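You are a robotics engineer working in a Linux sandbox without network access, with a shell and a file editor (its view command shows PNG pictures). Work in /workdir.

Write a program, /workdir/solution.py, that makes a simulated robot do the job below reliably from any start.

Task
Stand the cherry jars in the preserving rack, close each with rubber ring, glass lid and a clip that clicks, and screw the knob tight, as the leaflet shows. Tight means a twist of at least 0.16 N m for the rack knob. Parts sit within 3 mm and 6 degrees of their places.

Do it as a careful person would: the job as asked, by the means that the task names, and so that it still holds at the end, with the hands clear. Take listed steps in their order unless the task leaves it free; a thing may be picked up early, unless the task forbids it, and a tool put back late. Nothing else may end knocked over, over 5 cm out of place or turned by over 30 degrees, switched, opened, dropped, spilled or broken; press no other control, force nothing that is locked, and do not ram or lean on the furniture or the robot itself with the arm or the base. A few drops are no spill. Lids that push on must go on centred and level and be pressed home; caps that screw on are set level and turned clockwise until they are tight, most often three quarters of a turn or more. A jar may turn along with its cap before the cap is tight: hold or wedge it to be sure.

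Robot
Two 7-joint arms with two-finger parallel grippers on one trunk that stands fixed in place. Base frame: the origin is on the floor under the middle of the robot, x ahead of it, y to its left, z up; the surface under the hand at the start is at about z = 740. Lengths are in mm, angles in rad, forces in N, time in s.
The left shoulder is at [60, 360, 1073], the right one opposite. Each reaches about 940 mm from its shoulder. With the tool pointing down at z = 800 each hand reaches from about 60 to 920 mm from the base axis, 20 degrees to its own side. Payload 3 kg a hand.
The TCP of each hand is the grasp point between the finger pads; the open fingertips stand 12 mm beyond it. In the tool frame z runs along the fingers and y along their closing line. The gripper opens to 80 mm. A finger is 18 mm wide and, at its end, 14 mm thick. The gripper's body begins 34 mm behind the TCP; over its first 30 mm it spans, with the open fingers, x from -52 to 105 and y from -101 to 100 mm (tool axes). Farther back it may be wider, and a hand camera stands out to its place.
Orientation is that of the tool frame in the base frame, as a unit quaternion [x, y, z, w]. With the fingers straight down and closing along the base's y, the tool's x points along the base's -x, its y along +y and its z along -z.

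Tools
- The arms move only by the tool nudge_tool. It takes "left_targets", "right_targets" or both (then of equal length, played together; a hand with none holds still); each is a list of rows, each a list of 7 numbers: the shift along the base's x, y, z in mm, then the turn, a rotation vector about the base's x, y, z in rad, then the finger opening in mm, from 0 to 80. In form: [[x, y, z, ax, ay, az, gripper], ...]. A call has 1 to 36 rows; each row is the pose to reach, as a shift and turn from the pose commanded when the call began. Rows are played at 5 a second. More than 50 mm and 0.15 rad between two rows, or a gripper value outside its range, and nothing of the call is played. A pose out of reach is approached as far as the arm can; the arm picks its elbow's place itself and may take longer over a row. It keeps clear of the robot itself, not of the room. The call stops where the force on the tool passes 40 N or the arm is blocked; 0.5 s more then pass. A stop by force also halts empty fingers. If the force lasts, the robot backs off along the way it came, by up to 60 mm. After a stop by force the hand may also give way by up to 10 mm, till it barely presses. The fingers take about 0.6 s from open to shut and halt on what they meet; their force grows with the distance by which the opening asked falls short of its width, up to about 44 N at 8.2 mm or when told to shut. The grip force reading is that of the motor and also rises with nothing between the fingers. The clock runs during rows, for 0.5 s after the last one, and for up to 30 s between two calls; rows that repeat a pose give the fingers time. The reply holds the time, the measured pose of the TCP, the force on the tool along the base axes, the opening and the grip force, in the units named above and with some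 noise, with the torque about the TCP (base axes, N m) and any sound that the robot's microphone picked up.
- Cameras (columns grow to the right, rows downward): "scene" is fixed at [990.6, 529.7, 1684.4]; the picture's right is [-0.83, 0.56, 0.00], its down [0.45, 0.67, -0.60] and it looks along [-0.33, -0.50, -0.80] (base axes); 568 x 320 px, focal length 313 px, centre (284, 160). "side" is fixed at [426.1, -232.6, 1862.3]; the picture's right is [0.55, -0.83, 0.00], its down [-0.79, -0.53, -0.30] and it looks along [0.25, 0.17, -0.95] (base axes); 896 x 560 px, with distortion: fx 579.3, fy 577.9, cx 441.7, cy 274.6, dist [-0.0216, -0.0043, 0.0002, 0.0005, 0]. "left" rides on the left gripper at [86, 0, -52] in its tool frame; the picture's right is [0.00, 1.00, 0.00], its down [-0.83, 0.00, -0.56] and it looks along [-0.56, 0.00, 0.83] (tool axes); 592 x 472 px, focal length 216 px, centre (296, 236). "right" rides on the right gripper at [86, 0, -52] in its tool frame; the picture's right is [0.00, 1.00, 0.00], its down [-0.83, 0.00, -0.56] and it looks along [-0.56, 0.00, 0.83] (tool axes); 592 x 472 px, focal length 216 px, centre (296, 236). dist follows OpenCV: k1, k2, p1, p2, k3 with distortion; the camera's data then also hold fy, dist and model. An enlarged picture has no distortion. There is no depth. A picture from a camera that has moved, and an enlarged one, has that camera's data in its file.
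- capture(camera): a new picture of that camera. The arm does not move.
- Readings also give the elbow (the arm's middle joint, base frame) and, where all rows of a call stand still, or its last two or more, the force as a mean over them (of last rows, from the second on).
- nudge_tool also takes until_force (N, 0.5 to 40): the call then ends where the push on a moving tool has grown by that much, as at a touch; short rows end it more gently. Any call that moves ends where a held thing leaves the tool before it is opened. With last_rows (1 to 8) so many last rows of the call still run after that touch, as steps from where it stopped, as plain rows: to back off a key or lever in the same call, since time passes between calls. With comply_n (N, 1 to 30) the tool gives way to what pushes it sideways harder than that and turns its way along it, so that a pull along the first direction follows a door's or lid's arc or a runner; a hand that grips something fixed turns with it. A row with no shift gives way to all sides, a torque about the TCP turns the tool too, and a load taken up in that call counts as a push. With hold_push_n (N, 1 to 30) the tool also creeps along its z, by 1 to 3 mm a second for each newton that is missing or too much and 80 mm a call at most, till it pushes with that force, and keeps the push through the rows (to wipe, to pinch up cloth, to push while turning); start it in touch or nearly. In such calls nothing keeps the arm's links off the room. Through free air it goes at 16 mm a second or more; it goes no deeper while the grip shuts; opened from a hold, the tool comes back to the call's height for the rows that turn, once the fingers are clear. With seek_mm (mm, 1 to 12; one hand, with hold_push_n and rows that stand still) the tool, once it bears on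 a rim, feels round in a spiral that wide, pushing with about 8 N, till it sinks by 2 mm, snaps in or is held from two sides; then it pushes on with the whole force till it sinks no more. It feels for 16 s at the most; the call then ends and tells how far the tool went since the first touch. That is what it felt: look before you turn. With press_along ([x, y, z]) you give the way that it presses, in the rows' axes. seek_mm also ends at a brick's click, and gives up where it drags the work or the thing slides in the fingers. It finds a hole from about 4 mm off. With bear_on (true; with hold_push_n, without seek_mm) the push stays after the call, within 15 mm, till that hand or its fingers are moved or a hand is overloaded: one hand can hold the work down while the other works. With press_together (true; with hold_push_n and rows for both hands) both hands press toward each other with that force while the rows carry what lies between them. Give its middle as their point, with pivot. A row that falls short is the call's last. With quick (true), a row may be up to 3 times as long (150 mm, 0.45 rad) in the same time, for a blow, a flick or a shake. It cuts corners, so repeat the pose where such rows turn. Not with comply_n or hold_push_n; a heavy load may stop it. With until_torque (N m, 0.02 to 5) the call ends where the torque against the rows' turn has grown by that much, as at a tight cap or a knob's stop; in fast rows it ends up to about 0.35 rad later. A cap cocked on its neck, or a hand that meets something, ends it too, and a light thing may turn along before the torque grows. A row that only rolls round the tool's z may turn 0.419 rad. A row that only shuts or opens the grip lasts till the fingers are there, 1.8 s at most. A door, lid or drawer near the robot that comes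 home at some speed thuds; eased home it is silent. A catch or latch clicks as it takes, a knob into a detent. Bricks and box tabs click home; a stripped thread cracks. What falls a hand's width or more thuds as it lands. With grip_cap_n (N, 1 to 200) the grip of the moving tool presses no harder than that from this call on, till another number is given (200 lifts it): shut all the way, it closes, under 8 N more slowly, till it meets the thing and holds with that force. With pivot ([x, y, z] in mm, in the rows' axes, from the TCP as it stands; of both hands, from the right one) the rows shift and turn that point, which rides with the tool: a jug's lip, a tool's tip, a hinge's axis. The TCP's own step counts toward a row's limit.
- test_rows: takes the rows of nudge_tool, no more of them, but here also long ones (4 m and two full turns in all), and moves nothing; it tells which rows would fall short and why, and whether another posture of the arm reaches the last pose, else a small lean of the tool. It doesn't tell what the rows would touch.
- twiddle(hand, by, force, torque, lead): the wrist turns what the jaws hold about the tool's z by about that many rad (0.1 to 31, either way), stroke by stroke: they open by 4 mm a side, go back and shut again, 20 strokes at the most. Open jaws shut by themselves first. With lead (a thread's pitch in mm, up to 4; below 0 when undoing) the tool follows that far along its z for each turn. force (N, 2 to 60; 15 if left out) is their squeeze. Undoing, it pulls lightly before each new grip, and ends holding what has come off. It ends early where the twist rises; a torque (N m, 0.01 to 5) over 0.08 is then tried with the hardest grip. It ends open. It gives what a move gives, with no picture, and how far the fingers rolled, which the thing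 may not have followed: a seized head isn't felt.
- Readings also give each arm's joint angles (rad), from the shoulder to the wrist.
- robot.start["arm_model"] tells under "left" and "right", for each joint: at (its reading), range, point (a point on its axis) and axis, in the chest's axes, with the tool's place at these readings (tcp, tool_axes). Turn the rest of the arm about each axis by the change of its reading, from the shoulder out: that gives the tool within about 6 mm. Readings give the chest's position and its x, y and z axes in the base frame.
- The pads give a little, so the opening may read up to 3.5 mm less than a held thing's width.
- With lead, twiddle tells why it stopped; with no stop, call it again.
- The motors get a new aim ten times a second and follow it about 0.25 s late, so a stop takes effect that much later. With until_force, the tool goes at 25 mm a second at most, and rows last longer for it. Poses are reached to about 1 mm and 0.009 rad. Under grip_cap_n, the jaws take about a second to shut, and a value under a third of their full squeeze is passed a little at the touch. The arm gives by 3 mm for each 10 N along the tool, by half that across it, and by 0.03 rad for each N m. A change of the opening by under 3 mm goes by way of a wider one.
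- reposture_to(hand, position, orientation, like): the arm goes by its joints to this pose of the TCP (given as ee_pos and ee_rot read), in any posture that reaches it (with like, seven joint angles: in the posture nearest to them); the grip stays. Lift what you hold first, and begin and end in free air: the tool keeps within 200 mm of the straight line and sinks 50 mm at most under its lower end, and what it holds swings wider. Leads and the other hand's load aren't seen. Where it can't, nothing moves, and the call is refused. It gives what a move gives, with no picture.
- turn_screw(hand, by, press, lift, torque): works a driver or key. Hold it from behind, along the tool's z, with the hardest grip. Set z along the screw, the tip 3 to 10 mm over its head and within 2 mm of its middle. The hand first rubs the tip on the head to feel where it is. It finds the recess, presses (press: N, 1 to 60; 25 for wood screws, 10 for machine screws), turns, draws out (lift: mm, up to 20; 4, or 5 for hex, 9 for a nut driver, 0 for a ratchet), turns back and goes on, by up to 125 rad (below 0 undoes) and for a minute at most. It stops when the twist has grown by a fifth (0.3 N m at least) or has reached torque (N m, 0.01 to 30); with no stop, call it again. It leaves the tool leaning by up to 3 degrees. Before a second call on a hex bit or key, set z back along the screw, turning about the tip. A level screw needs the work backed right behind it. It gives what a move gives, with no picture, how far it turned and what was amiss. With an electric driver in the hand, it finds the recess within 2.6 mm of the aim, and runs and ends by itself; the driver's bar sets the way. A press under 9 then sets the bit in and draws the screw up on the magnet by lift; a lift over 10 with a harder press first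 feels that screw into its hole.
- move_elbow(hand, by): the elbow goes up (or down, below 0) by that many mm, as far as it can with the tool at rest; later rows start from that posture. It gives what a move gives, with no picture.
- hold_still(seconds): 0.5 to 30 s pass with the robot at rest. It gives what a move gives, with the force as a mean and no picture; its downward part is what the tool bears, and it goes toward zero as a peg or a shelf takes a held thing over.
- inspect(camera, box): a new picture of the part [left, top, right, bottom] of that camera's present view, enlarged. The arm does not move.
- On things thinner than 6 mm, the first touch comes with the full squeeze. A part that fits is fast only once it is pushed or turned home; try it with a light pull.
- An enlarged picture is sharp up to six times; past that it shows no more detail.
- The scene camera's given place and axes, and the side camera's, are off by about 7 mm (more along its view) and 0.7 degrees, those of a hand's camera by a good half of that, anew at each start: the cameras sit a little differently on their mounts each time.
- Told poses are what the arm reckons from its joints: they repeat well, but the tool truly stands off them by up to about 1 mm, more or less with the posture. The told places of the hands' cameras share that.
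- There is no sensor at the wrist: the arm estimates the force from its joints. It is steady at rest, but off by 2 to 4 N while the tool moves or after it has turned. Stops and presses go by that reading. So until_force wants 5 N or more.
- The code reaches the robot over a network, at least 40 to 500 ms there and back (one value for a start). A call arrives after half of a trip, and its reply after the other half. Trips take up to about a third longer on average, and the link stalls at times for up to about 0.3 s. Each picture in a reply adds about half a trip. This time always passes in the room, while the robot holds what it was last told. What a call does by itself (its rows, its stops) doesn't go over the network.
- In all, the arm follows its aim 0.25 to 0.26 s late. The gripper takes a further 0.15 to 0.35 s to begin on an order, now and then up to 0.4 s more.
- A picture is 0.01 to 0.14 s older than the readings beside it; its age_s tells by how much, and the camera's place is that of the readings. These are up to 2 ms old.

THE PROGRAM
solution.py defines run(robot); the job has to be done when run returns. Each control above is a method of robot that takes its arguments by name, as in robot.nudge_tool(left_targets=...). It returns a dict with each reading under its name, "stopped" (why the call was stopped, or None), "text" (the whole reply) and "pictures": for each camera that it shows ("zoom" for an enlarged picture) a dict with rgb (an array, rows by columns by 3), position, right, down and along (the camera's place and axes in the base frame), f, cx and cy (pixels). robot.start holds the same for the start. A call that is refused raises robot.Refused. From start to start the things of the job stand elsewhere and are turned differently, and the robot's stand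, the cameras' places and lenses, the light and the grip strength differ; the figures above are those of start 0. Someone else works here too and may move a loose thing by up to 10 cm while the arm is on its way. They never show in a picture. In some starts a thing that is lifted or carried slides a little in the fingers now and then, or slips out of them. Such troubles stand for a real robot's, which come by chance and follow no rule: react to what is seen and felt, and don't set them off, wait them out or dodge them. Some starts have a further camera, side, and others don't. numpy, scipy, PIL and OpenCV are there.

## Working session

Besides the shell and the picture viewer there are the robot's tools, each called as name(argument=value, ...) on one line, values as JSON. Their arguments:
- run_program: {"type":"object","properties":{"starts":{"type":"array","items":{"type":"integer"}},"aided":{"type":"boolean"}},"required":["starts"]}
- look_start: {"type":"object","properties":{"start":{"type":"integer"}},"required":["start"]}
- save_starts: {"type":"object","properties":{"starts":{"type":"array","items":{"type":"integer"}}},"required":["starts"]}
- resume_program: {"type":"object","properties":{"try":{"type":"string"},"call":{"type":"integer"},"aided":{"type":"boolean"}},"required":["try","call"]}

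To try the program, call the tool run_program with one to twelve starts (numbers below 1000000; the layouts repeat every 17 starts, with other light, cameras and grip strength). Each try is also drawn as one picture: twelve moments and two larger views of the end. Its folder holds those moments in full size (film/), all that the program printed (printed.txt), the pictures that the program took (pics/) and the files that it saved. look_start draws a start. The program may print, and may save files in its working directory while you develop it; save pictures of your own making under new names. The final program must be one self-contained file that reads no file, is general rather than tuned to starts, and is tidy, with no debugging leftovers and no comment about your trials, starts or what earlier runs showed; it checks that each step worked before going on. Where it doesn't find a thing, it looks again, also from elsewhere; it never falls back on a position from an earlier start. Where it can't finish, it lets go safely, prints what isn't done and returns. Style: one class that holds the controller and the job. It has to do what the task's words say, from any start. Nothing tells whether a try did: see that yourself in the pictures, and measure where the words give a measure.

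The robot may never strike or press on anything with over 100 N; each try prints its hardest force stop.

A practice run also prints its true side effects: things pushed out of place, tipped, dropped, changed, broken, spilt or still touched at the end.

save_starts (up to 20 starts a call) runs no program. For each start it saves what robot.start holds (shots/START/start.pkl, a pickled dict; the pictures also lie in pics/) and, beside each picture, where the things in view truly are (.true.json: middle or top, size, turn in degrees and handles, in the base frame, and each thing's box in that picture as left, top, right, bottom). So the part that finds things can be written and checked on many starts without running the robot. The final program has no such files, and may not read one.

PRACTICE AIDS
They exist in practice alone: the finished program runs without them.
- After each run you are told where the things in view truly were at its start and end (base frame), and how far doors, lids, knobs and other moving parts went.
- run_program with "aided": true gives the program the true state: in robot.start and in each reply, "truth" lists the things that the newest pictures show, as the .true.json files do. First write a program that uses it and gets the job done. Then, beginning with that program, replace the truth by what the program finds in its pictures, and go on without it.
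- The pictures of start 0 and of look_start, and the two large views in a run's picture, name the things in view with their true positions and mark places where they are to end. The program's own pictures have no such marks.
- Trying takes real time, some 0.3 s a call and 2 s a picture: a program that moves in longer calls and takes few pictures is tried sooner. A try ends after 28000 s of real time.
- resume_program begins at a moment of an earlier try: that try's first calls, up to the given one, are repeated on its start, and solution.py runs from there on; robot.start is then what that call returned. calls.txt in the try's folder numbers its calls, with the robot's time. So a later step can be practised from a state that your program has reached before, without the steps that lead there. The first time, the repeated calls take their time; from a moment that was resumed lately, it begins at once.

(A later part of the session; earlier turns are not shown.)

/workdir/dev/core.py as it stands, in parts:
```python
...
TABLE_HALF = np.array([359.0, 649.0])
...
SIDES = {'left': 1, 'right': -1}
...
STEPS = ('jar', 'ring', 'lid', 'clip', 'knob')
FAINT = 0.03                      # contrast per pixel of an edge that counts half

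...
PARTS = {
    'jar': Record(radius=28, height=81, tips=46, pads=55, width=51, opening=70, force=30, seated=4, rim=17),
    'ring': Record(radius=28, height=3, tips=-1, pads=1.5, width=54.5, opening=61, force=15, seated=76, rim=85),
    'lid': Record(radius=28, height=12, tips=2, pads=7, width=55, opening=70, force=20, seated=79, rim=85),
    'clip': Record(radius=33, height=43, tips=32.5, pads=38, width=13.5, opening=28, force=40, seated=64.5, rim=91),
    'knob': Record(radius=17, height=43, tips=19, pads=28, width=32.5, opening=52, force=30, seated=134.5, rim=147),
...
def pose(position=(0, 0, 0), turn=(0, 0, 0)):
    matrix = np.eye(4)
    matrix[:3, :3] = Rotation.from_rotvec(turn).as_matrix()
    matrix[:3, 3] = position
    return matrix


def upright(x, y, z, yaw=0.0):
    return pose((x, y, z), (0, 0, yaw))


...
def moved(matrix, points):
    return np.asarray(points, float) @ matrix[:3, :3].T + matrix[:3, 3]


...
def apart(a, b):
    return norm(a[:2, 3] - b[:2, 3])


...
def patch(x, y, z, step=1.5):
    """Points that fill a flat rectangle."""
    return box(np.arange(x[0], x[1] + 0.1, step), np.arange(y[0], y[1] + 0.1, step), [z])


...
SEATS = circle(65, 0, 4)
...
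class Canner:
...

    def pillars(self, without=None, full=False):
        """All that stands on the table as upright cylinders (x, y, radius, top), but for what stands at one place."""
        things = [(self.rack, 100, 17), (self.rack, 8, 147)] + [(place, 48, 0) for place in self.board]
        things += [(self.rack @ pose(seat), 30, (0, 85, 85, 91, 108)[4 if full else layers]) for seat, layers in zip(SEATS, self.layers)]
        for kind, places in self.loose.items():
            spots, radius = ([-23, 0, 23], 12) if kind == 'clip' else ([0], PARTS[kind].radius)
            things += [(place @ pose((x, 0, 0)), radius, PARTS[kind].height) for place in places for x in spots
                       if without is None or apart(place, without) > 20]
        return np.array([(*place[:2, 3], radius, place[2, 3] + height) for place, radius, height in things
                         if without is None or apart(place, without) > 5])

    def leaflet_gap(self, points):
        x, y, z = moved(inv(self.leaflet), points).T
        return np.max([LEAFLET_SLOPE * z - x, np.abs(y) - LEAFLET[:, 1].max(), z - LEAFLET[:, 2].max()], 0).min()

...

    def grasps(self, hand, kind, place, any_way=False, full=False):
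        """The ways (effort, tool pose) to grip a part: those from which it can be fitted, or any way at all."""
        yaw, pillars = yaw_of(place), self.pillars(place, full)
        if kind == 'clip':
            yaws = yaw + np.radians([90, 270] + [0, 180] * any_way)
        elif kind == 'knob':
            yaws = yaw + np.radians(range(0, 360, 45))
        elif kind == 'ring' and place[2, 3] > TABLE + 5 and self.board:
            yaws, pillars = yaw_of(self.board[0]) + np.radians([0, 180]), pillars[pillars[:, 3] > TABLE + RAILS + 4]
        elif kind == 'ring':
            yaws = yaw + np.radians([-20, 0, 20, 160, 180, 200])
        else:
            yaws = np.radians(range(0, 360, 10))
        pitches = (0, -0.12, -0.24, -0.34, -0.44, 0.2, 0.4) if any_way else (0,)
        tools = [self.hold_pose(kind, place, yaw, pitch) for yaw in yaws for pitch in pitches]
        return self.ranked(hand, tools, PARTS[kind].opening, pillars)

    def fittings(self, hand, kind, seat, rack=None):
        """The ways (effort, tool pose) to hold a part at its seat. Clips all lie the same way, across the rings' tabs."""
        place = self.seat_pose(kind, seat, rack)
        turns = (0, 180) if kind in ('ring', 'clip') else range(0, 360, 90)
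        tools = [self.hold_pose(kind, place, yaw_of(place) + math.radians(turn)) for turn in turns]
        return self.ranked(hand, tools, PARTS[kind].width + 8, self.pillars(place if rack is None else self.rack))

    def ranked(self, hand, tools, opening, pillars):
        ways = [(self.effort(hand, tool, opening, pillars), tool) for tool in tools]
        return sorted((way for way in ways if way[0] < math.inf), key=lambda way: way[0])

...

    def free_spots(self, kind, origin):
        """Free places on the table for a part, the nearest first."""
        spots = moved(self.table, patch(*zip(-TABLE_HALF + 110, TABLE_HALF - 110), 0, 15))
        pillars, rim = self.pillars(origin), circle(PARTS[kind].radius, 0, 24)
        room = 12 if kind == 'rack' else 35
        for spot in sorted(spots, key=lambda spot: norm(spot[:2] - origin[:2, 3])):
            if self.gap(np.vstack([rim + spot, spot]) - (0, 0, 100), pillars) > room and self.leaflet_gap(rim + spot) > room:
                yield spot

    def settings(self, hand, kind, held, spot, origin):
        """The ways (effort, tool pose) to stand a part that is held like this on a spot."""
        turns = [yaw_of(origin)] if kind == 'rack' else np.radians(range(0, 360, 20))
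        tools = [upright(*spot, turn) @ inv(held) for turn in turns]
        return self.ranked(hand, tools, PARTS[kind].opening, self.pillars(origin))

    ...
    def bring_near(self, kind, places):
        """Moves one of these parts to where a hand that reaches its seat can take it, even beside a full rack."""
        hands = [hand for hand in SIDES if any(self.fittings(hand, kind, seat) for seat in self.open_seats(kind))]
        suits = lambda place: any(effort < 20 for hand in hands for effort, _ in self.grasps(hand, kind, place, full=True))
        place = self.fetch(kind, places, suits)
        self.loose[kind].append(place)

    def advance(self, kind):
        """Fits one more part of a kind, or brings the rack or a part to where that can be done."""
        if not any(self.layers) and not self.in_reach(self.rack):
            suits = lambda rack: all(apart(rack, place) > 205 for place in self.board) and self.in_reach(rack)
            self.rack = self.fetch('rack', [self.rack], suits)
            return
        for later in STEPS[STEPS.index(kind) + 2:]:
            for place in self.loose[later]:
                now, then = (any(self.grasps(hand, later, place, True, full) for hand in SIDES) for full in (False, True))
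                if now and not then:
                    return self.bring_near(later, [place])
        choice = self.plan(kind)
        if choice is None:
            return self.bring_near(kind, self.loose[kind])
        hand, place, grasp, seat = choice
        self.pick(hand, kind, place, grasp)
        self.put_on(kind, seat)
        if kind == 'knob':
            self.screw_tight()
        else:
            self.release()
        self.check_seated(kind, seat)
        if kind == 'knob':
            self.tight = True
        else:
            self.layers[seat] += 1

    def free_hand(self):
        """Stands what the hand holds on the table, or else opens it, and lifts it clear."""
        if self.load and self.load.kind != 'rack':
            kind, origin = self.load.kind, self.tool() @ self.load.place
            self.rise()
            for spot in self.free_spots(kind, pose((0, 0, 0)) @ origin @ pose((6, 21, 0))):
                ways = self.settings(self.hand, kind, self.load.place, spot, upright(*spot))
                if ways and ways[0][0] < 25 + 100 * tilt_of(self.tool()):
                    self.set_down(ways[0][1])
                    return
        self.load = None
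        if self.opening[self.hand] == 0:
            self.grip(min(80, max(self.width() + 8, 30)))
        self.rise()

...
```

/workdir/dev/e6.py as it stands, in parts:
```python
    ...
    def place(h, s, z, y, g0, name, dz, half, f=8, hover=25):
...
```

View /workdir/dev/m.png

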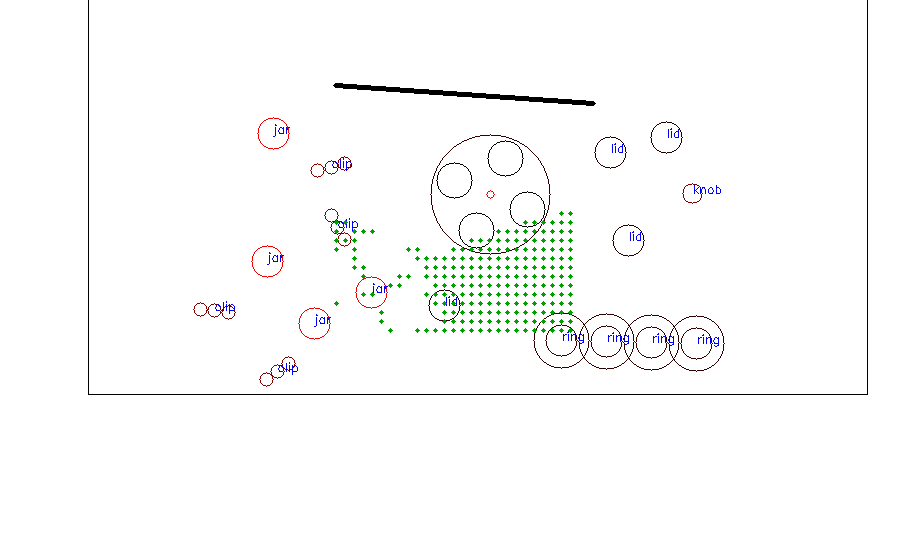

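```bash
cd /workdir/dev; python3 - <<'E'
s=open('core.py').read()
def rep(a,b,n=1):
    global s
    assert s.count(a)==n,(s.count(a),a)
    s=s.replace(a,b)
a=s.index("    def pillars(self"); b=s.index("    def leaflet_gap")
s=s[:a]+'''    def pillars(self, without=None, layers=None, rack=None):
        """Upright cylinders (x, y, radius, top) around all things but one, with the rack as it is or as it might be."""
        rack, things = self.rack if rack is None else rack, [(place, 48, 0) for place in self.board]
        if rack is not without:
            things += [(rack, 100, 17), (rack, 8, 147)]
            things += [(rack @ pose(seat), 30, STACK[count]) for seat, count in zip(SEATS, layers or self.layers)]
        for kind, places in self.loose.items():
            spots, radius = ([-23, 0, 23], 12) if kind == 'clip' else ([0], PARTS[kind].radius)
            things += [(place @ pose((x, 0, 0)), radius, PARTS[kind].height) for place in places for x in spots if place is not without]
        return np.array([(*place[:2, 3], radius, place[2, 3] + height) for place, radius, height in things]).reshape(-1, 4)

'''+s[b:]
rep("""FAINT = 0.03 ""","""STACK = (0, 85, 85, 91, 108)      # height of what stands on a seat after each step
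FULL = [4, 4, 4, 4]
FAINT = 0.03 """)
rep("any_way=False, full=False):","any_way=False, layers=None):")
rep("self.pillars(place, full)","self.pillars(place, layers)")
rep("self.grasps(hand, later, place, True, full) for hand in SIDES) for full in (False, True))","self.grasps(hand, later, place, True, layers) for hand in SIDES) for layers in (self.layers, FULL))")
rep("self.grasps(hand, kind, place, full=True)","self.grasps(hand, kind, place, layers=FULL)")
rep("""        return self.ranked(hand, tools, PARTS[kind].width + 8, self.pillars(place if rack is None else self.rack))""",
"""        layers = [count * (kind == 'knob' or other != seat) for other, count in enumerate(self.layers)]
        return self.ranked(hand, tools, PARTS[kind].width + 8, self.pillars(None, layers, rack))""")
a=s.index("    def free_spots(self"); b=s.index("    def settings")
s=s[:a]+'''    def free_spots(self, kind, origin):
        """Free places on the table for a part that now stands at origin, the nearest first."""
        spots = moved(self.table, patch(*zip(-TABLE_HALF + 110, TABLE_HALF - 110), 0, 15))
        pillars, room = self.pillars(origin), PARTS[kind].radius + (15 if kind == 'rack' else 35)
        spots = spots[(norm(spots[:, None, :2] - pillars[:, :2], axis=2) - pillars[:, 2] > room).all(1)]
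        return sorted((spot for spot in spots if self.leaflet_gap([spot]) > room), key=lambda spot: norm(spot[:2] - origin[:2, 3]))

'''+s[b:]
rep("self.free_spots(kind, pose((0, 0, 0)) @ origin @ pose((6, 21, 0)))","self.free_spots(kind, origin)")
rep("spot, upright(*spot))","spot, origin)")
rep("apart(rack, place) > 205","apart(rack, place) > 180")
open('core.py','w').write(s)
E
python3 plan.py 1 2 3 5 6 8 9 10 13 14 15 16
```

```text
1 rr[rack (805,-68 y20 t7)->(748,-90 y20 t7)] rj3 lj1 lj[jar (694,304 y-10 t0)->(598,210 y-10 t0)] rj0 lj[jar (906,294 y-0 t19)->(656,151 y-20 t19)] rj2 rr3 rr0 rr2 rr1 rl3 rl0 rl[lid (874,-268 y-10 t14)->(836,-271 y30 t14)] rl2 rl[lid (898,-361 y-10 t19)->(820,-313 y-30 t19)] rl1 rc3 lc1 lc[clip (751,187 y28 t0)->(673,135 y-20 t0)] rc0 lc[clip (850,198 y15 t7)->(702,90 y-10 t7)] rc2 rk0 6.7
2 lj0 rj3 rj1 rj2 rr0 rr3 rr1 rr2 rl0 rl3 rl1 rl2 lc0 lc3 lc1 lc[clip (625,-12 y-4 t23)->(631,35 y-20 t23)] rc2 rk0 2.3
3 lj0 lj3 lj1 lj2 rr0 rr3 rr1 rr2 rl0 rl3 rl1 rl2 lc0 lc3 lc1 lc2 lk0 2.1
5 lj3 lj0 lj2 lj1 rr3 rr0 rr2 rr1 rl3 rl0 rl2 rl1 lc3 lc0 lc2 lc1 rk0 1.9
6 rj3 rj0 lj1 lj2 rr3 rr0 rr2 rr1 rl3 rl0 rl2 rl1 rc3 rc0 lc1 lc2 rk0 2.4
8 rj3 lj0 lj2 lj1 rr3 rr0 rr2 rr1 rl3 rl0 rl2 rl1 rc3 rc0 lc2 lc1 rk0 2.3
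9 rj3 lj0 lj1 lj[jar (866,135 y-20 t19)->(803,148 y-20 t19)] lj2 rr3 rr0 rr2 rr1 rl3 rl0 rl2 rl[lid (833,-174 y-60 t19)->(758,-246 y60 t19)] rl1 rc3 lc0 lc1 lc2 rk[knob (849,-255 y-0 t7)->(820,-258 y0 t7)] rk0 2.8
10 rj3 rj0 rj2 rj1 rr3 rr0 rr2 rr1 rl3 rl0 rl2 rl1 rc3 lc0 lc1 lc[clip (605,13 y-83 t0)->(637,39 y-60 t0)] lc2 rk0 2.3
13 lj0 lj3 lj1 lj2 rr3 rr0 rr1 rr2 rl3 rl0 rl1 rl2 lc0 lc3 lc1 lc[clip (499,38 y-10 t0)->(535,108 y-0 t0)] lc2 rk[knob (813,-76 y45 t7)->(790,-147 y85 t7)] rk0 2.2
14 rc[clip (449,181 y20 t11)->(386,-62 y60 t11)] lj3 lj0 lj2 lj1 rr3 rr0 rr2 rr1 rl3 rl0 rl2 rl1 lc3 lc0 lc2 lc1 lk0 2.3
15 lj3 lj0 lj2 lj1 lr3 lr0 lr2 rr1 rl3 rl0 rl2 rl1 lc3 lc0 lc2 lc1 rk0 2.0
16 rj3 lj0 lj1 lj[jar (826,36 y-20 t14)->(690,115 y-60 t14)] lj2 rr3 rr0 rr2 rr1 rl3 rl0 rl2 rl[lid (825,-156 y10 t7)->(810,-216 y-10 t7)] rl1 rc3 lc0 lc1 lc[clip (870,179 y-31 t19)->(823,175 y-10 t19)] lc2 rk0 2.8
```

```bash
cd /workdir; cat dev/core.py dev/hooks.py > solution.py; python3 -c "import solution"; rm -f log.txt
```

```text
(no output)
```

run_program(starts=[1,2,9,11,13,14,16,17], aided=true)

```text
start 1: the program ran to its end; ended at 683 s after 299 calls; force stops 0; side effects: none; picture: runs/011_start1/film.png
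truly, at the start (base frame, mm): preserving rack middle [804.0, -71.0, 813.0], turned -67.0 degrees; small cherry jar middle [908.0, 297.0, 780.0], turned 97.0 degrees; rubber jar ring middle [565.0, -188.0, 757.0], turned -11.0 degrees; glass jar lid middle [897.0, -365.0, 746.0], turned 165.0 degrees; small cherry jar middle [644.0, 128.0, 780.0], turned -180.0 degrees; rubber jar ring middle [563.0, -261.0, 757.0], turned 9.0 degrees; glass jar lid middle [873.0, -271.0, 746.0], turned 49.0 degrees; small cherry jar middle [695.0, 306.0, 780.0], turned 77.0 degrees; rubber jar ring middle [562.0, -337.0, 757.0], turned 4.0 degrees; glass jar lid middle [622.0, 9.0, 746.0], turned -13.0 degrees; small cherry jar middle [592.0, 226.0, 780.0], turned -130.0 degrees; rubber jar ring middle [560.0, -413.0, 757.0], turned -16.0 degrees; glass jar lid middle [727.0, -301.0, 746.0], turned -67.0 degrees; spring clip middle [512.0, 287.0, 761.0], turned 127.0 degrees; spring clip middle [853.0, 201.0, 761.0], turned -74.0 degrees; spring clip middle [612.0, 395.0, 761.0], turned 83.0 degrees
truly, at the end (base frame, mm): preserving rack middle [754.0, -105.0, 813.0], turned -67.0 degrees; small cherry jar middle [908.0, 299.0, 780.0], turned 98.0 degrees; rubber jar ring middle [565.0, -188.0, 757.0], turned -11.0 degrees; glass jar lid middle [897.0, -365.0, 746.0], turned 165.0 degrees; small cherry jar middle [814.0, -129.0, 784.0], turned 134.0 degrees; rubber jar ring middle [563.0, -261.0, 757.0], turned 9.0 degrees; glass jar lid middle [873.0, -271.0, 746.0], turned 49.0 degrees; small cherry jar middle [694.0, -81.0, 784.0], turned 110.0 degrees; rubber jar ring middle [562.0, -337.0, 757.0], turned 4.0 degrees; glass jar lid middle [622.0, 9.0, 746.0], turned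 -13.0 degrees; small cherry jar middle [778.0, -45.0, 784.0], turned 133.0 degrees; rubber jar ring middle [560.0, -413.0, 757.0], turned -16.0 degrees; glass jar lid middle [727.0, -301.0, 746.0], turned -67.0 degrees; spring clip middle [512.0, 287.0, 761.0], turned 127.0 degrees; spring clip middle [853.0, 201.0, 761.0], turned -74.0 degrees; spring clip middle [612.0, 395.0, 761.0], turned 83.0 degrees
Not done: 1 x jar, 4 x ring, 4 x lid, 4 x clip, 1 x knob (the fingers did not close on the jar)

start 2: the program ran to its end; ended at 902 s after 408 calls; force stops 0; side effects: none; picture: runs/011_start2/film.png
truly, at the start (base frame, mm): preserving rack middle [449.0, -79.0, 813.0], turned 77.0 degrees; small cherry jar middle [672.0, 85.0, 780.0], turned 60.0 degrees; rubber jar ring middle [435.0, -299.0, 757.0], turned -8.0 degrees; glass jar lid middle [571.0, -384.0, 746.0], turned 105.0 degrees; small cherry jar middle [393.0, 387.0, 780.0], turned -120.0 degrees; rubber jar ring middle [437.0, -373.0, 757.0], turned 12.0 degrees; glass jar lid middle [756.0, -424.0, 746.0], turned 137.0 degrees; small cherry jar middle [721.0, -89.0, 780.0], turned -99.0 degrees; rubber jar ring middle [440.0, -448.0, 757.0], turned 7.0 degrees; glass jar lid middle [624.0, -222.0, 746.0], turned -83.0 degrees; small cherry jar middle [489.0, 104.0, 780.0], turned 65.0 degrees; rubber jar ring middle [443.0, -525.0, 757.0], turned -13.0 degrees; glass jar lid middle [636.0, -470.0, 746.0], turned -96.0 degrees; spring clip middle [622.0, -10.0, 761.0], turned -5.0 degrees; spring clip middle [472.0, 291.0, 761.0], turned 117.0 degrees; spring clip middle [715.0, 195.0, 761.0], turned 26.0 degrees
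truly, at the end (base frame, mm): preserving rack middle [448.0, -80.0, 813.0], turned 77.0 degrees; small cherry jar middle [393.0, -115.0, 784.0], turned 65.0 degrees; rubber jar ring middle [398.0, -118.0, 817.0], turned -23.0 degrees; glass jar lid middle [481.0, -136.0, 825.0], turned 92.0 degrees; small cherry jar middle [482.0, -136.0, 784.0], turned 113.0 degrees; rubber jar ring middle [508.0, -46.0, 817.0], turned -2.0 degrees; glass jar lid middle [393.0, -116.0, 825.0], turned -136.0 degrees; small cherry jar middle [503.0, -46.0, 784.0], turned -41.0 degrees; rubber jar ring middle [486.0, -137.0, 817.0], turned -9.0 degrees; glass jar lid middle [413.0, -26.0, 825.0], turned -17.0 degrees; small cherry jar middle [414.0, -26.0, 784.0], turned 82.0 degrees; rubber jar ring middle [418.0, -28.0, 817.0], turned -28.0 degrees; glass jar lid middle [504.0, -47.0, 825.0], turned -8.0 degrees; spring clip middle [393.0, -115.0, 826.0], turned -104.0 degrees; spring clip middle [414.0, -26.0, 826.0], turned 77.0 degrees; spring clip middle [503.0, -46.0, 826.0], turned 77.0 degrees

start 9: the program ran to its end; ended at 772 s after 282 calls; force stops 0; side effects: none; picture: runs/011_start9/film.png
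truly, at the start (base frame, mm): preserving rack middle [681.0, -92.0, 813.0], turned -91.0 degrees; small cherry jar middle [617.0, 272.0, 780.0], turned 26.0 degrees; rubber jar ring middle [568.0, -278.0, 757.0], turned -6.0 degrees; glass jar lid middle [832.0, -407.0, 746.0], turned 95.0 degrees; small cherry jar middle [700.0, 145.0, 780.0], turned -169.0 degrees; rubber jar ring middle [572.0, -351.0, 757.0], turned 14.0 degrees; glass jar lid middle [834.0, -180.0, 746.0], turned 90.0 degrees; small cherry jar middle [872.0, 133.0, 780.0], turned -56.0 degrees; rubber jar ring middle [577.0, -426.0, 757.0], turned 9.0 degrees; glass jar lid middle [729.0, -296.0, 746.0], turned -80.0 degrees; small cherry jar middle [518.0, -152.0, 780.0], turned 132.0 degrees; rubber jar ring middle [582.0, -503.0, 757.0], turned -11.0 degrees; glass jar lid middle [815.0, -571.0, 746.0], turned -160.0 degrees; spring clip middle [683.0, 64.0, 761.0], turned 17.0 degrees; spring clip middle [517.0, 135.0, 761.0], turned -114.0 degrees; spring clip middle [522.0, 301.0, 761.0], turned -178.0 degrees
truly, at the end (base frame, mm): preserving rack middle [681.0, -92.0, 813.0], turned -91.0 degrees; small cherry jar middle [728.0, -47.0, 784.0], turned -54.0 degrees; rubber jar ring middle [568.0, -278.0, 757.0], turned -6.0 degrees; glass jar lid middle [832.0, -407.0, 746.0], turned 95.0 degrees; small cherry jar middle [637.0, -46.0, 784.0], turned -140.0 degrees; rubber jar ring middle [572.0, -351.0, 757.0], turned 14.0 degrees; glass jar lid middle [834.0, -180.0, 746.0], turned 90.0 degrees; small cherry jar middle [872.0, 133.0, 780.0], turned -56.0 degrees; rubber jar ring middle [577.0, -426.0, 757.0], turned 9.0 degrees; glass jar lid middle [729.0, -296.0, 746.0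], turned -80.0 degrees; small cherry jar middle [727.0, -139.0, 784.0], turned 111.0 degrees; rubber jar ring middle [582.0, -503.0, 757.0], turned -11.0 degrees; glass jar lid middle [815.0, -571.0, 746.0], turned -160.0 degrees; spring clip middle [683.0, 64.0, 761.0], turned 17.0 degrees; spring clip middle [517.0, 135.0, 761.0], turned -114.0 degrees; spring clip middle [522.0, 301.0, 761.0], turned -178.0 degrees
Not done: 1 x jar, 4 x ring, 4 x lid, 4 x clip, 1 x knob (the fingers did not close on the jar)

start 11: the program ran to its end; ended at 476 s after 195 calls; force stops 0; side effects: none; picture: runs/011_start11/film.png
truly, at the start (base frame, mm): preserving rack middle [658.0, -8.0, 813.0], turned 12.0 degrees; small cherry jar middle [718.0, 360.0, 780.0], turned 38.0 degrees; rubber jar ring middle [453.0, -228.0, 757.0], turned -5.0 degrees; glass jar lid middle [579.0, -508.0, 746.0], turned -76.0 degrees; small cherry jar middle [685.0, 257.0, 780.0], turned 103.0 degrees; rubber jar ring middle [459.0, -302.0, 757.0], turned 15.0 degrees; glass jar lid middle [715.0, -457.0, 746.0], turned 127.0 degrees; small cherry jar middle [547.0, 215.0, 780.0], turned 22.0 degrees; rubber jar ring middle [465.0, -377.0, 757.0], turned 10.0 degrees; glass jar lid middle [637.0, -190.0, 746.0], turned -6.0 degrees; small cherry jar middle [893.0, 121.0, 780.0], turned -13.0 degrees; rubber jar ring middle [471.0, -453.0, 757.0], turned -10.0 degrees; glass jar lid middle [572.0, -281.0, 746.0], turned 143.0 degrees; spring clip middle [500.0, 284.0, 761.0], turned 4.0 degrees; spring clip middle [456.0, 146.0, 761.0], turned 64.0 degrees; spring clip middle [439.0, -68.0, 761.0], turned -25.0 degrees
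truly, at the end (base frame, mm): preserving rack middle [658.0, -8.0, 813.0], turned 12.0 degrees; small cherry jar middle [713.0, -43.0, 784.0], turned 31.0 degrees; rubber jar ring middle [453.0, -228.0, 757.0], turned -5.0 degrees; glass jar lid middle [579.0, -508.0, 746.0], turned -76.0 degrees; small cherry jar middle [693.0, 46.0, 784.0], turned 46.0 degrees; rubber jar ring middle [459.0, -302.0, 757.0], turned 15.0 degrees; glass jar lid middle [715.0, -457.0, 746.0], turned 127.0 degrees; small cherry jar middle [624.0, -63.0, 784.0], turned 54.0 degrees; rubber jar ring middle [465.0, -377.0, 757.0], turned 10.0 degrees; glass jar lid middle [637.0, -190.0, 746.0], turned -6.0 degrees; small cherry jar middle [893.0, 121.0, 780.0], turned -13.0 degrees; rubber jar ring middle [471.0, -453.0, 757.0], turned -10.0 degrees; glass jar lid middle [572.0, -281.0, 746.0], turned 143.0 degrees; spring clip middle [500.0, 284.0, 761.0], turned 4.0 degrees; spring clip middle [456.0, 146.0, 761.0], turned 64.0 degrees; spring clip middle [439.0, -68.0, 761.0], turned -25.0 degrees
Not done: 1 x jar, 4 x ring, 4 x lid, 4 x clip, 1 x knob (no jar is where a hand can take it)

start 13: the program ran to its end; ended at 1000 s after 517 calls; force stops 0; side effects: none; picture: runs/011_start13/film.png
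truly, at the start (base frame, mm): preserving rack middle [673.0, -14.0, 813.0], turned -92.0 degrees; small cherry jar middle [749.0, 201.0, 780.0], turned -64.0 degrees; rubber jar ring middle [547.0, -203.0, 757.0], turned -16.0 degrees; glass jar lid middle [660.0, -275.0, 746.0], turned 63.0 degrees; small cherry jar middle [701.0, 321.0, 780.0], turned 150.0 degrees; rubber jar ring middle [539.0, -276.0, 757.0], turned 4.0 degrees; glass jar lid middle [751.0, -218.0, 746.0], turned -66.0 degrees; small cherry jar middle [653.0, 151.0, 780.0], turned -53.0 degrees; rubber jar ring middle [532.0, -351.0, 757.0], turned -1.0 degrees; glass jar lid middle [649.0, -166.0, 746.0], turned -91.0 degrees; small cherry jar middle [543.0, 189.0, 780.0], turned 91.0 degrees; rubber jar ring middle [524.0, -427.0, 757.0], turned -21.0 degrees; glass jar lid middle [787.0, -399.0, 746.0], turned 14.0 degrees; spring clip middle [584.0, 318.0, 761.0], turned 14.0 degrees; spring clip middle [500.0, 114.0, 761.0], turned 46.0 degrees; spring clip middle [501.0, 39.0, 761.0], turned 170.0 degrees
truly, at the end (base frame, mm): preserving rack middle [673.0, -14.0, 813.0], turned -92.0 degrees; small cherry jar middle [720.0, 30.0, 784.0], turned -46.0 degrees; rubber jar ring middle [632.0, -59.0, 817.0], turned 1.0 degrees; glass jar lid middle [720.0, 30.0, 825.0], turned 51.0 degrees; small cherry jar middle [718.0, -62.0, 784.0], turned 57.0 degrees; rubber jar ring middle [635.0, 33.0, 817.0], turned 1.0 degrees; glass jar lid middle [717.0, -62.0, 825.0], turned -78.0 degrees; small cherry jar middle [629.0, 33.0, 784.0], turned -35.0 degrees; rubber jar ring middle [726.0, 30.0, 817.0], turned 3.0 degrees; glass jar lid middle [626.0, -60.0, 825.0], turned -154.0 degrees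; small cherry jar middle [626.0, -59.0, 784.0], turned 69.0 degrees; rubber jar ring middle [723.0, -64.0, 817.0], turned -17.0 degrees; glass jar lid middle [629.0, 32.0, 825.0], turned 8.0 degrees; spring clip middle [718.0, -62.0, 826.0], turned 88.0 degrees; spring clip middle [629.0, 33.0, 826.0], turned 88.0 degrees; spring clip middle [626.0, -59.0, 826.0], turned -92.0 degrees
Not done: 1 x knob (there is no room to grip the knob)

start 14: the program ran to its end; ended at 912 s after 417 calls; force stops 2, the hardest at 40 N; side effects: none; picture: runs/011_start14/film.png
truly, at the start (base frame, mm): preserving rack middle [534.0, 23.0, 813.0], turned 15.0 degrees; small cherry jar middle [349.0, 170.0, 780.0], turned -74.0 degrees; rubber jar ring middle [371.0, -232.0, 757.0], turned -9.0 degrees; glass jar lid middle [650.0, -162.0, 746.0], turned -55.0 degrees; small cherry jar middle [650.0, 208.0, 780.0], turned -101.0 degrees; rubber jar ring middle [372.0, -305.0, 757.0], turned 11.0 degrees; glass jar lid middle [495.0, -194.0, 746.0], turned 87.0 degrees; small cherry jar middle [340.0, 75.0, 780.0], turned 68.0 degrees; rubber jar ring middle [374.0, -380.0, 757.0], turned 6.0 degrees; glass jar lid middle [607.0, -282.0, 746.0], turned 180.0 degrees; small cherry jar middle [471.0, 340.0, 780.0], turned -164.0 degrees; rubber jar ring middle [375.0, -457.0, 757.0], turned -14.0 degrees; glass jar lid middle [473.0, -388.0, 746.0], turned -113.0 degrees; spring clip middle [446.0, 181.0, 761.0], turned -159.0 degrees; spring clip middle [472.0, 252.0, 761.0], turned -54.0 degrees; spring clip middle [339.0, 474.0, 761.0], turned 120.0 degrees
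truly, at the end (base frame, mm): preserving rack middle [533.0, 23.0, 813.0], turned 15.0 degrees; small cherry jar middle [477.0, 55.0, 784.0], turned -120.0 degrees; rubber jar ring middle [482.0, 56.0, 817.0], turned 6.0 degrees; glass jar lid middle [589.0, -10.0, 825.0], turned -60.0 degrees; small cherry jar middle [590.0, -10.0, 784.0], turned -166.0 degrees; rubber jar ring middle [506.0, -31.0, 817.0], turned 25.0 degrees; glass jar lid middle [476.0, 56.0, 825.0], turned 51.0 degrees; small cherry jar middle [500.0, -33.0, 784.0], turned 142.0 degrees; rubber jar ring middle [594.0, -8.0, 817.0], turned 19.0 degrees; glass jar lid middle [565.0, 79.0, 825.0], turned 175.0 degrees; small cherry jar middle [566.0, 79.0, 784.0], turned 101.0 degrees; rubber jar ring middle [571.0, 79.0, 817.0], turned 0.0 degrees; glass jar lid middle [501.0, -33.0, 825.0], turned -119.0 degrees; spring clip middle [500.0, -33.0, 826.0], turned -75.0 degrees; spring clip middle [477.0, 55.0, 826.0], turned -76.0 degrees; spring clip middle [590.0, -10.0, 826.0], turned 105.0 degrees

start 16: the program ran to its end; ended at 942 s after 447 calls; force stops 1, the hardest at 40 N; side effects: none; picture: runs/011_start16/film.png
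truly, at the start (base frame, mm): preserving rack middle [668.0, -50.0, 813.0], turned -90.0 degrees; small cherry jar middle [700.0, 162.0, 780.0], turned -128.0 degrees; rubber jar ring middle [557.0, -283.0, 757.0], turned -15.0 degrees; glass jar lid middle [697.0, -232.0, 746.0], turned -50.0 degrees; small cherry jar middle [830.0, 38.0, 780.0], turned -64.0 degrees; rubber jar ring middle [551.0, -356.0, 757.0], turned 5.0 degrees; glass jar lid middle [823.0, -153.0, 746.0], turned -146.0 degrees; small cherry jar middle [658.0, 352.0, 780.0], turned -155.0 degrees; rubber jar ring middle [545.0, -431.0, 757.0], turned 0.0 degrees; glass jar lid middle [722.0, -333.0, 746.0], turned -177.0 degrees; small cherry jar middle [516.0, 52.0, 780.0], turned -21.0 degrees; rubber jar ring middle [538.0, -507.0, 757.0], turned -20.0 degrees; glass jar lid middle [664.0, -523.0, 746.0], turned 2.0 degrees; spring clip middle [569.0, 208.0, 761.0], turned 61.0 degrees; spring clip middle [792.0, 154.0, 761.0], turned 162.0 degrees; spring clip middle [880.0, 177.0, 761.0], turned 58.0 degrees
truly, at the end (base frame, mm): preserving rack middle [668.0, -50.0, 813.0], turned -90.0 degrees; small cherry jar middle [622.0, -5.0, 784.0], turned -108.0 degrees; rubber jar ring middle [627.0, -6.0, 817.0], turned -9.0 degrees; glass jar lid middle [622.0, -98.0, 825.0], turned -80.0 degrees; small cherry jar middle [622.0, -97.0, 784.0], turned -46.0 degrees; rubber jar ring middle [718.0, -3.0, 817.0], turned 9.0 degrees; glass jar lid middle [621.0, -5.0, 825.0], turned -156.0 degrees; small cherry jar middle [713.0, -4.0, 784.0], turned 114.0 degrees; rubber jar ring middle [720.0, -96.0, 817.0], turned 1.0 degrees; glass jar lid middle [712.0, -4.0, 825.0], turned -166.0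 degrees; small cherry jar middle [714.0, -96.0, 784.0], turned -61.0 degrees; rubber jar ring middle [627.0, -98.0, 817.0], turned -15.0 degrees; glass jar lid middle [714.0, -96.0, 825.0], turned 23.0 degrees; spring clip middle [714.0, -96.0, 826.0], turned 91.0 degrees; spring clip middle [622.0, -5.0, 826.0], turned 90.0 degrees; spring clip middle [622.0, -97.0, 826.0], turned 90.0 degrees

start 17: the program ran to its end; ended at 781 s after 378 calls; force stops 0; side effects: none; picture: runs/011_start17/film.png
truly, at the start (base frame, mm): preserving rack middle [697.0, 11.0, 813.0], turned -91.0 degrees; small cherry jar middle [534.0, 75.0, 780.0], turned -2.0 degrees; rubber jar ring middle [554.0, -222.0, 757.0], turned -13.0 degrees; glass jar lid middle [883.0, -149.0, 746.0], turned -10.0 degrees; small cherry jar middle [774.0, 397.0, 780.0], turned 148.0 degrees; rubber jar ring middle [550.0, -295.0, 757.0], turned 7.0 degrees; glass jar lid middle [666.0, -481.0, 746.0], turned -80.0 degrees; small cherry jar middle [627.0, 491.0, 780.0], turned 169.0 degrees; rubber jar ring middle [545.0, -371.0, 757.0], turned 2.0 degrees; glass jar lid middle [846.0, -319.0, 746.0], turned 149.0 degrees; small cherry jar middle [817.0, 267.0, 780.0], turned 169.0 degrees; rubber jar ring middle [541.0, -447.0, 757.0], turned -18.0 degrees; glass jar lid middle [688.0, -305.0, 746.0], turned -59.0 degrees; spring clip middle [529.0, -57.0, 761.0], turned 132.0 degrees; spring clip middle [713.0, 189.0, 761.0], turned -170.0 degrees; spring clip middle [841.0, 158.0, 761.0], turned -120.0 degrees
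truly, at the end (base frame, mm): preserving rack middle [697.0, 11.0, 813.0], turned -91.0 degrees; small cherry jar middle [651.0, -35.0, 784.0], turned 26.0 degrees; rubber jar ring middle [750.0, 54.0, 817.0], turned -11.0 degrees; glass jar lid middle [883.0, -149.0, 746.0], turned -10.0 degrees; small cherry jar middle [743.0, -37.0, 784.0], turned 77.0 degrees; rubber jar ring middle [656.0, -34.0, 817.0], turned 8.0 degrees; glass jar lid middle [742.0, -37.0, 825.0], turned -72.0 degrees; small cherry jar middle [745.0, 55.0, 784.0], turned 157.0 degrees; rubber jar ring middle [748.0, -36.0, 817.0], turned 2.0 degrees; glass jar lid middle [650.0, -35.0, 825.0], turned 150.0 degrees; small cherry jar middle [653.0, 58.0, 784.0], turned 176.0 degrees; rubber jar ring middle [657.0, 56.0, 817.0], turned -23.0 degrees; glass jar lid middle [652.0, 58.0, 825.0], turned -63.0 degrees; spring clip middle [529.0, -57.0, 761.0], turned 132.0 degrees; spring clip middle [713.0, 189.0, 761.0], turned -170.0 degrees; spring clip middle [841.0, 158.0, 761.0], turned -120.0 degrees
Not done: 1 x lid, 4 x clip, 1 x knob (no lid is where a hand can take it)
```

```bash
cd /workdir/runs; for s in 1 2 9 11 13 14 16 17; do echo "== $s"; grep -E 'SETBACK|END|CRASH|thud|heard: [^s]|blocked|40 N|short|reach' 011_start$s/log.txt | sed 's/[lefrigh]*t joints allow.*\]//' | cut -c1-260 | head -14; done
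```

```text
== 1
SETBACK 111 the fingers did not close on the jar
SETBACK 134 the fingers did not close on the jar
SETBACK 157 the fingers did not close on the jar
SETBACK 180 the fingers did not close on the jar
SETBACK 203 the fingers did not close on the jar
SETBACK 226 the fingers did not close on the jar
SETBACK 249 the fingers did not close on the jar
SETBACK 272 the fingers did not close on the jar
SETBACK 295 the fingers did not close on the jar
END [1, 1, 0, 1] False calls 299 sim 682.6 real 989
== 2
SETBACK 32 the jar is not where it was seen
END [4, 4, 4, 4] True calls 408 sim 902.1 real 1485
== 9
SETBACK 98 the fingers did not close on the jar
SETBACK 121 the fingers did not close on the jar
    142 nudge 365.8 r [837.5, -172.1, 774.2] F [0.7, 0.6, 0.9] w 69.7 0.0 stopped in row 4 (right hand): the arm was blocked; the commanded pose is now the measured one  the right forearm leant on something, up to 39 N hardest press of base, trunk or arm so fa
SETBACK 142 the hand was stopped: stopped in row 4 (right hand): the arm was blocked; the commanded pose is now the measured one
SETBACK 163 the fingers did not close on the jar
SETBACK 186 the fingers did not close on the jar
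SETBACK 209 the fingers did not close on the jar
SETBACK 232 the fingers did not close on the jar
SETBACK 255 the fingers did not close on the jar
SETBACK 278 the fingers did not close on the jar
END [1, 1, 0, 1] False calls 282 sim 771.7 real 1072
== 11
SETBACK 88 no jar is where a hand can take it
SETBACK 102 no jar is where a hand can take it
SETBACK 115 no jar is where a hand can take it
SETBACK 128 no jar is where a hand can take it
SETBACK 141 no jar is where a hand can take it
SETBACK 154 no jar is where a hand can take it
SETBACK 167 no jar is where a hand can take it
SETBACK 180 no jar is where a hand can take it
SETBACK 193 no jar is where a hand can take it
END [1, 0, 1, 1] False calls 195 sim 476.1 real 782
== 13
SETBACK 370 there is no room to grip the knob
SETBACK 388 there is no room to grip the knob
SETBACK 406 there is no room to grip the knob
SETBACK 424 there is no room to grip the knob
SETBACK 442 there is no room to grip the knob
SETBACK 460 there is no room to grip the knob
SETBACK 478 there is no room to grip the knob
SETBACK 496 there is no room to grip the knob
SETBACK 514 there is no room to grip the knob
END [4, 4, 4, 4] False calls 517 sim 1000.4 real 1535
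== 14
    134 nudge 266.7 r [367.7, -381.2, 767.6] F [0.2, 1.9, 3.2] w 54.2 15.0 stopped in row 1 (right hand): the force on the tool passed its limit at 40 N (the readings are from after the stop); the commanded pose is now the measured one  stops so far: 1, the ha
    136 nudge 268.8 r [367.2, -381.5, 917.6] F [1.1, 0.2, 1.1] w 54.2 14.8   stops so far: 1, the hardest at 40 N
    137 nudge 272.3 r [589.2, -9.2, 917.6] F [1.2, 0.7, 2.7] w 54.2 15.0   stops so far: 1, the hardest at 40 N
    138 nudge 274.4 r [589.1, -9.4, 886.6] F [-1.1, 0.2, 0.3] w 54.2 14.8   stops so far: 1, the hardest at 40 N
    141 nudge 278.0 r [589.1, -11.0, 850.6] F [-0.5, 1.2, -0.3] w 54.2 14.7   stops so far: 1, the hardest at 40 N
    142 nudge 279.2 r [589.5, -10.9, 841.3] F [1.0, 0.1, 0.6] w 54.2 14.5   stops so far: 1, the hardest at 40 N
    143 nudge 281.5 r [589.3, -10.0, 828.0] F [1.2, -1.0, 0.4] w 54.2 14.8 stopped in row 8 (right hand): the force on the tool changed by as much as was asked; the commanded pose now lies on the row's line, as far along as the tool got  stops so far: 1, the h
    144 nudge 283.0 r [589.4, -10.1, 828.0] F [1.5, -0.7, 0.4] w 61.2 0.0   stops so far: 1, the hardest at 40 N
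    145 nudge 284.2 r [589.6, -10.2, 849.6] F [0.2, -1.1, 0.3] w 61.2 0.0   stops so far: 1, the hardest at 40 N
    147 nudge 286.2 r [589.4, -10.8, 917.3] F [-0.1, 0.5, -1.3] w 61.2 0.0   stops so far: 1, the hardest at 40 N
    148 nudge 289.4 r [372.7, -456.4, 916.7] F [-0.2, -0.3, -0.2] w 61.2 0.1   stops so far: 1, the hardest at 40 N
    149 nudge 295.6 r [372.5, -456.3, 785.0] F [-1.1, -1.4, 0.9] w 61.2 0.0   stops so far: 1, the hardest at 40 N
    151 nudge 297.1 r [368.8, -456.8, 784.8] F [-0.9, -1.2, 0.1] w 61.2 0.1   stops so far: 1, the hardest at 40 N
    152 nudge 298.2 r [368.3, -456.0, 774.3] F [0.6, 0.5, 0.0] w 61.2 0.1   stops so far: 1, the hardest at 40 N
== 16
    194 nudge 352.3 r [551.2, -282.2, 768.2] F [0.8, 0.2, 1.4] w 55.8 1.5 stopped in row 1 (right hand): the force on the tool passed its limit at 40 N (the readings are from after the stop); the commanded pose is now the measured one  stops so far: 1, the har
    196 nudge 354.1 r [551.0, -281.7, 918.3] F [0.4, -0.6, -0.7] w 8.4 0.1   stops so far: 1, the hardest at 40 N
    197 nudge 356.7 r [621.5, -5.1, 917.5] F [2.0, 0.7, 0.0] w 0.0 0.0   stops so far: 1, the hardest at 40 N
SETBACK 197 the ring has left the fingers
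    198 nudge 358.0 r [621.7, -5.2, 917.6] F [1.8, 0.4, -0.2] w 30.1 0.1   stops so far: 1, the hardest at 40 N
    199 nudge 361.1 r [506.8, -399.5, 1149.3] F [-0.5, 0.5, 0.8] w 30.1 0.1   stops so far: 1, the hardest at 40 N
    201 nudge 363.4 r [647.1, -199.5, 1150.2] F [0.4, -0.2, -1.0] w 30.1 0.0   stops so far: 1, the hardest at 40 N
    203 nudge 365.6 r [487.0, -10.1, 1149.9] F [0.8, 1.2, -0.7] w 30.1 0.2   stops so far: 1, the hardest at 40 N
    205 nudge 369.2 r [450.0, -560.0, 1150.2] F [0.1, -0.7, 1.2] w 30.1 0.1   stops so far: 1, the hardest at 40 N
    206 nudge 370.7 l [507.1, 460.3, 1149.2] F [2.4, -1.9, -1.3] w 61.7 0.0   stops so far: 1, the hardest at 40 N
    208 nudge 372.9 l [646.6, 260.4, 1149.4] F [1.7, -0.5, -2.4] w 61.7 0.1   stops so far: 1, the hardest at 40 N
    210 nudge 375.0 l [486.0, 70.6, 1150.3] F [1.7, 1.2, -1.5] w 61.7 0.0   stops so far: 1, the hardest at 40 N
    212 nudge 391.1 l [450.5, 560.3, 1149.5] F [1.5, -0.6, -2.2] w 61.7 0.1   stops so far: 1, the hardest at 40 N
    213 nudge 393.6 r [553.3, -283.9, 916.6] F [-0.3, 1.0, 0.0] w 61.1 0.2   stops so far: 1, the hardest at 40 N
== 17
SETBACK 271 no lid is where a hand can take it
SETBACK 285 no lid is where a hand can take it
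SETBACK 298 no lid is where a hand can take it
SETBACK 311 no lid is where a hand can take it
SETBACK 324 no lid is where a hand can take it
SETBACK 337 no lid is where a hand can take it
SETBACK 350 no lid is where a hand can take it
SETBACK 363 no lid is where a hand can take it
SETBACK 376 no lid is where a hand can take it
END [2, 3, 3, 3] False calls 378 sim 781.2 real 1139
```

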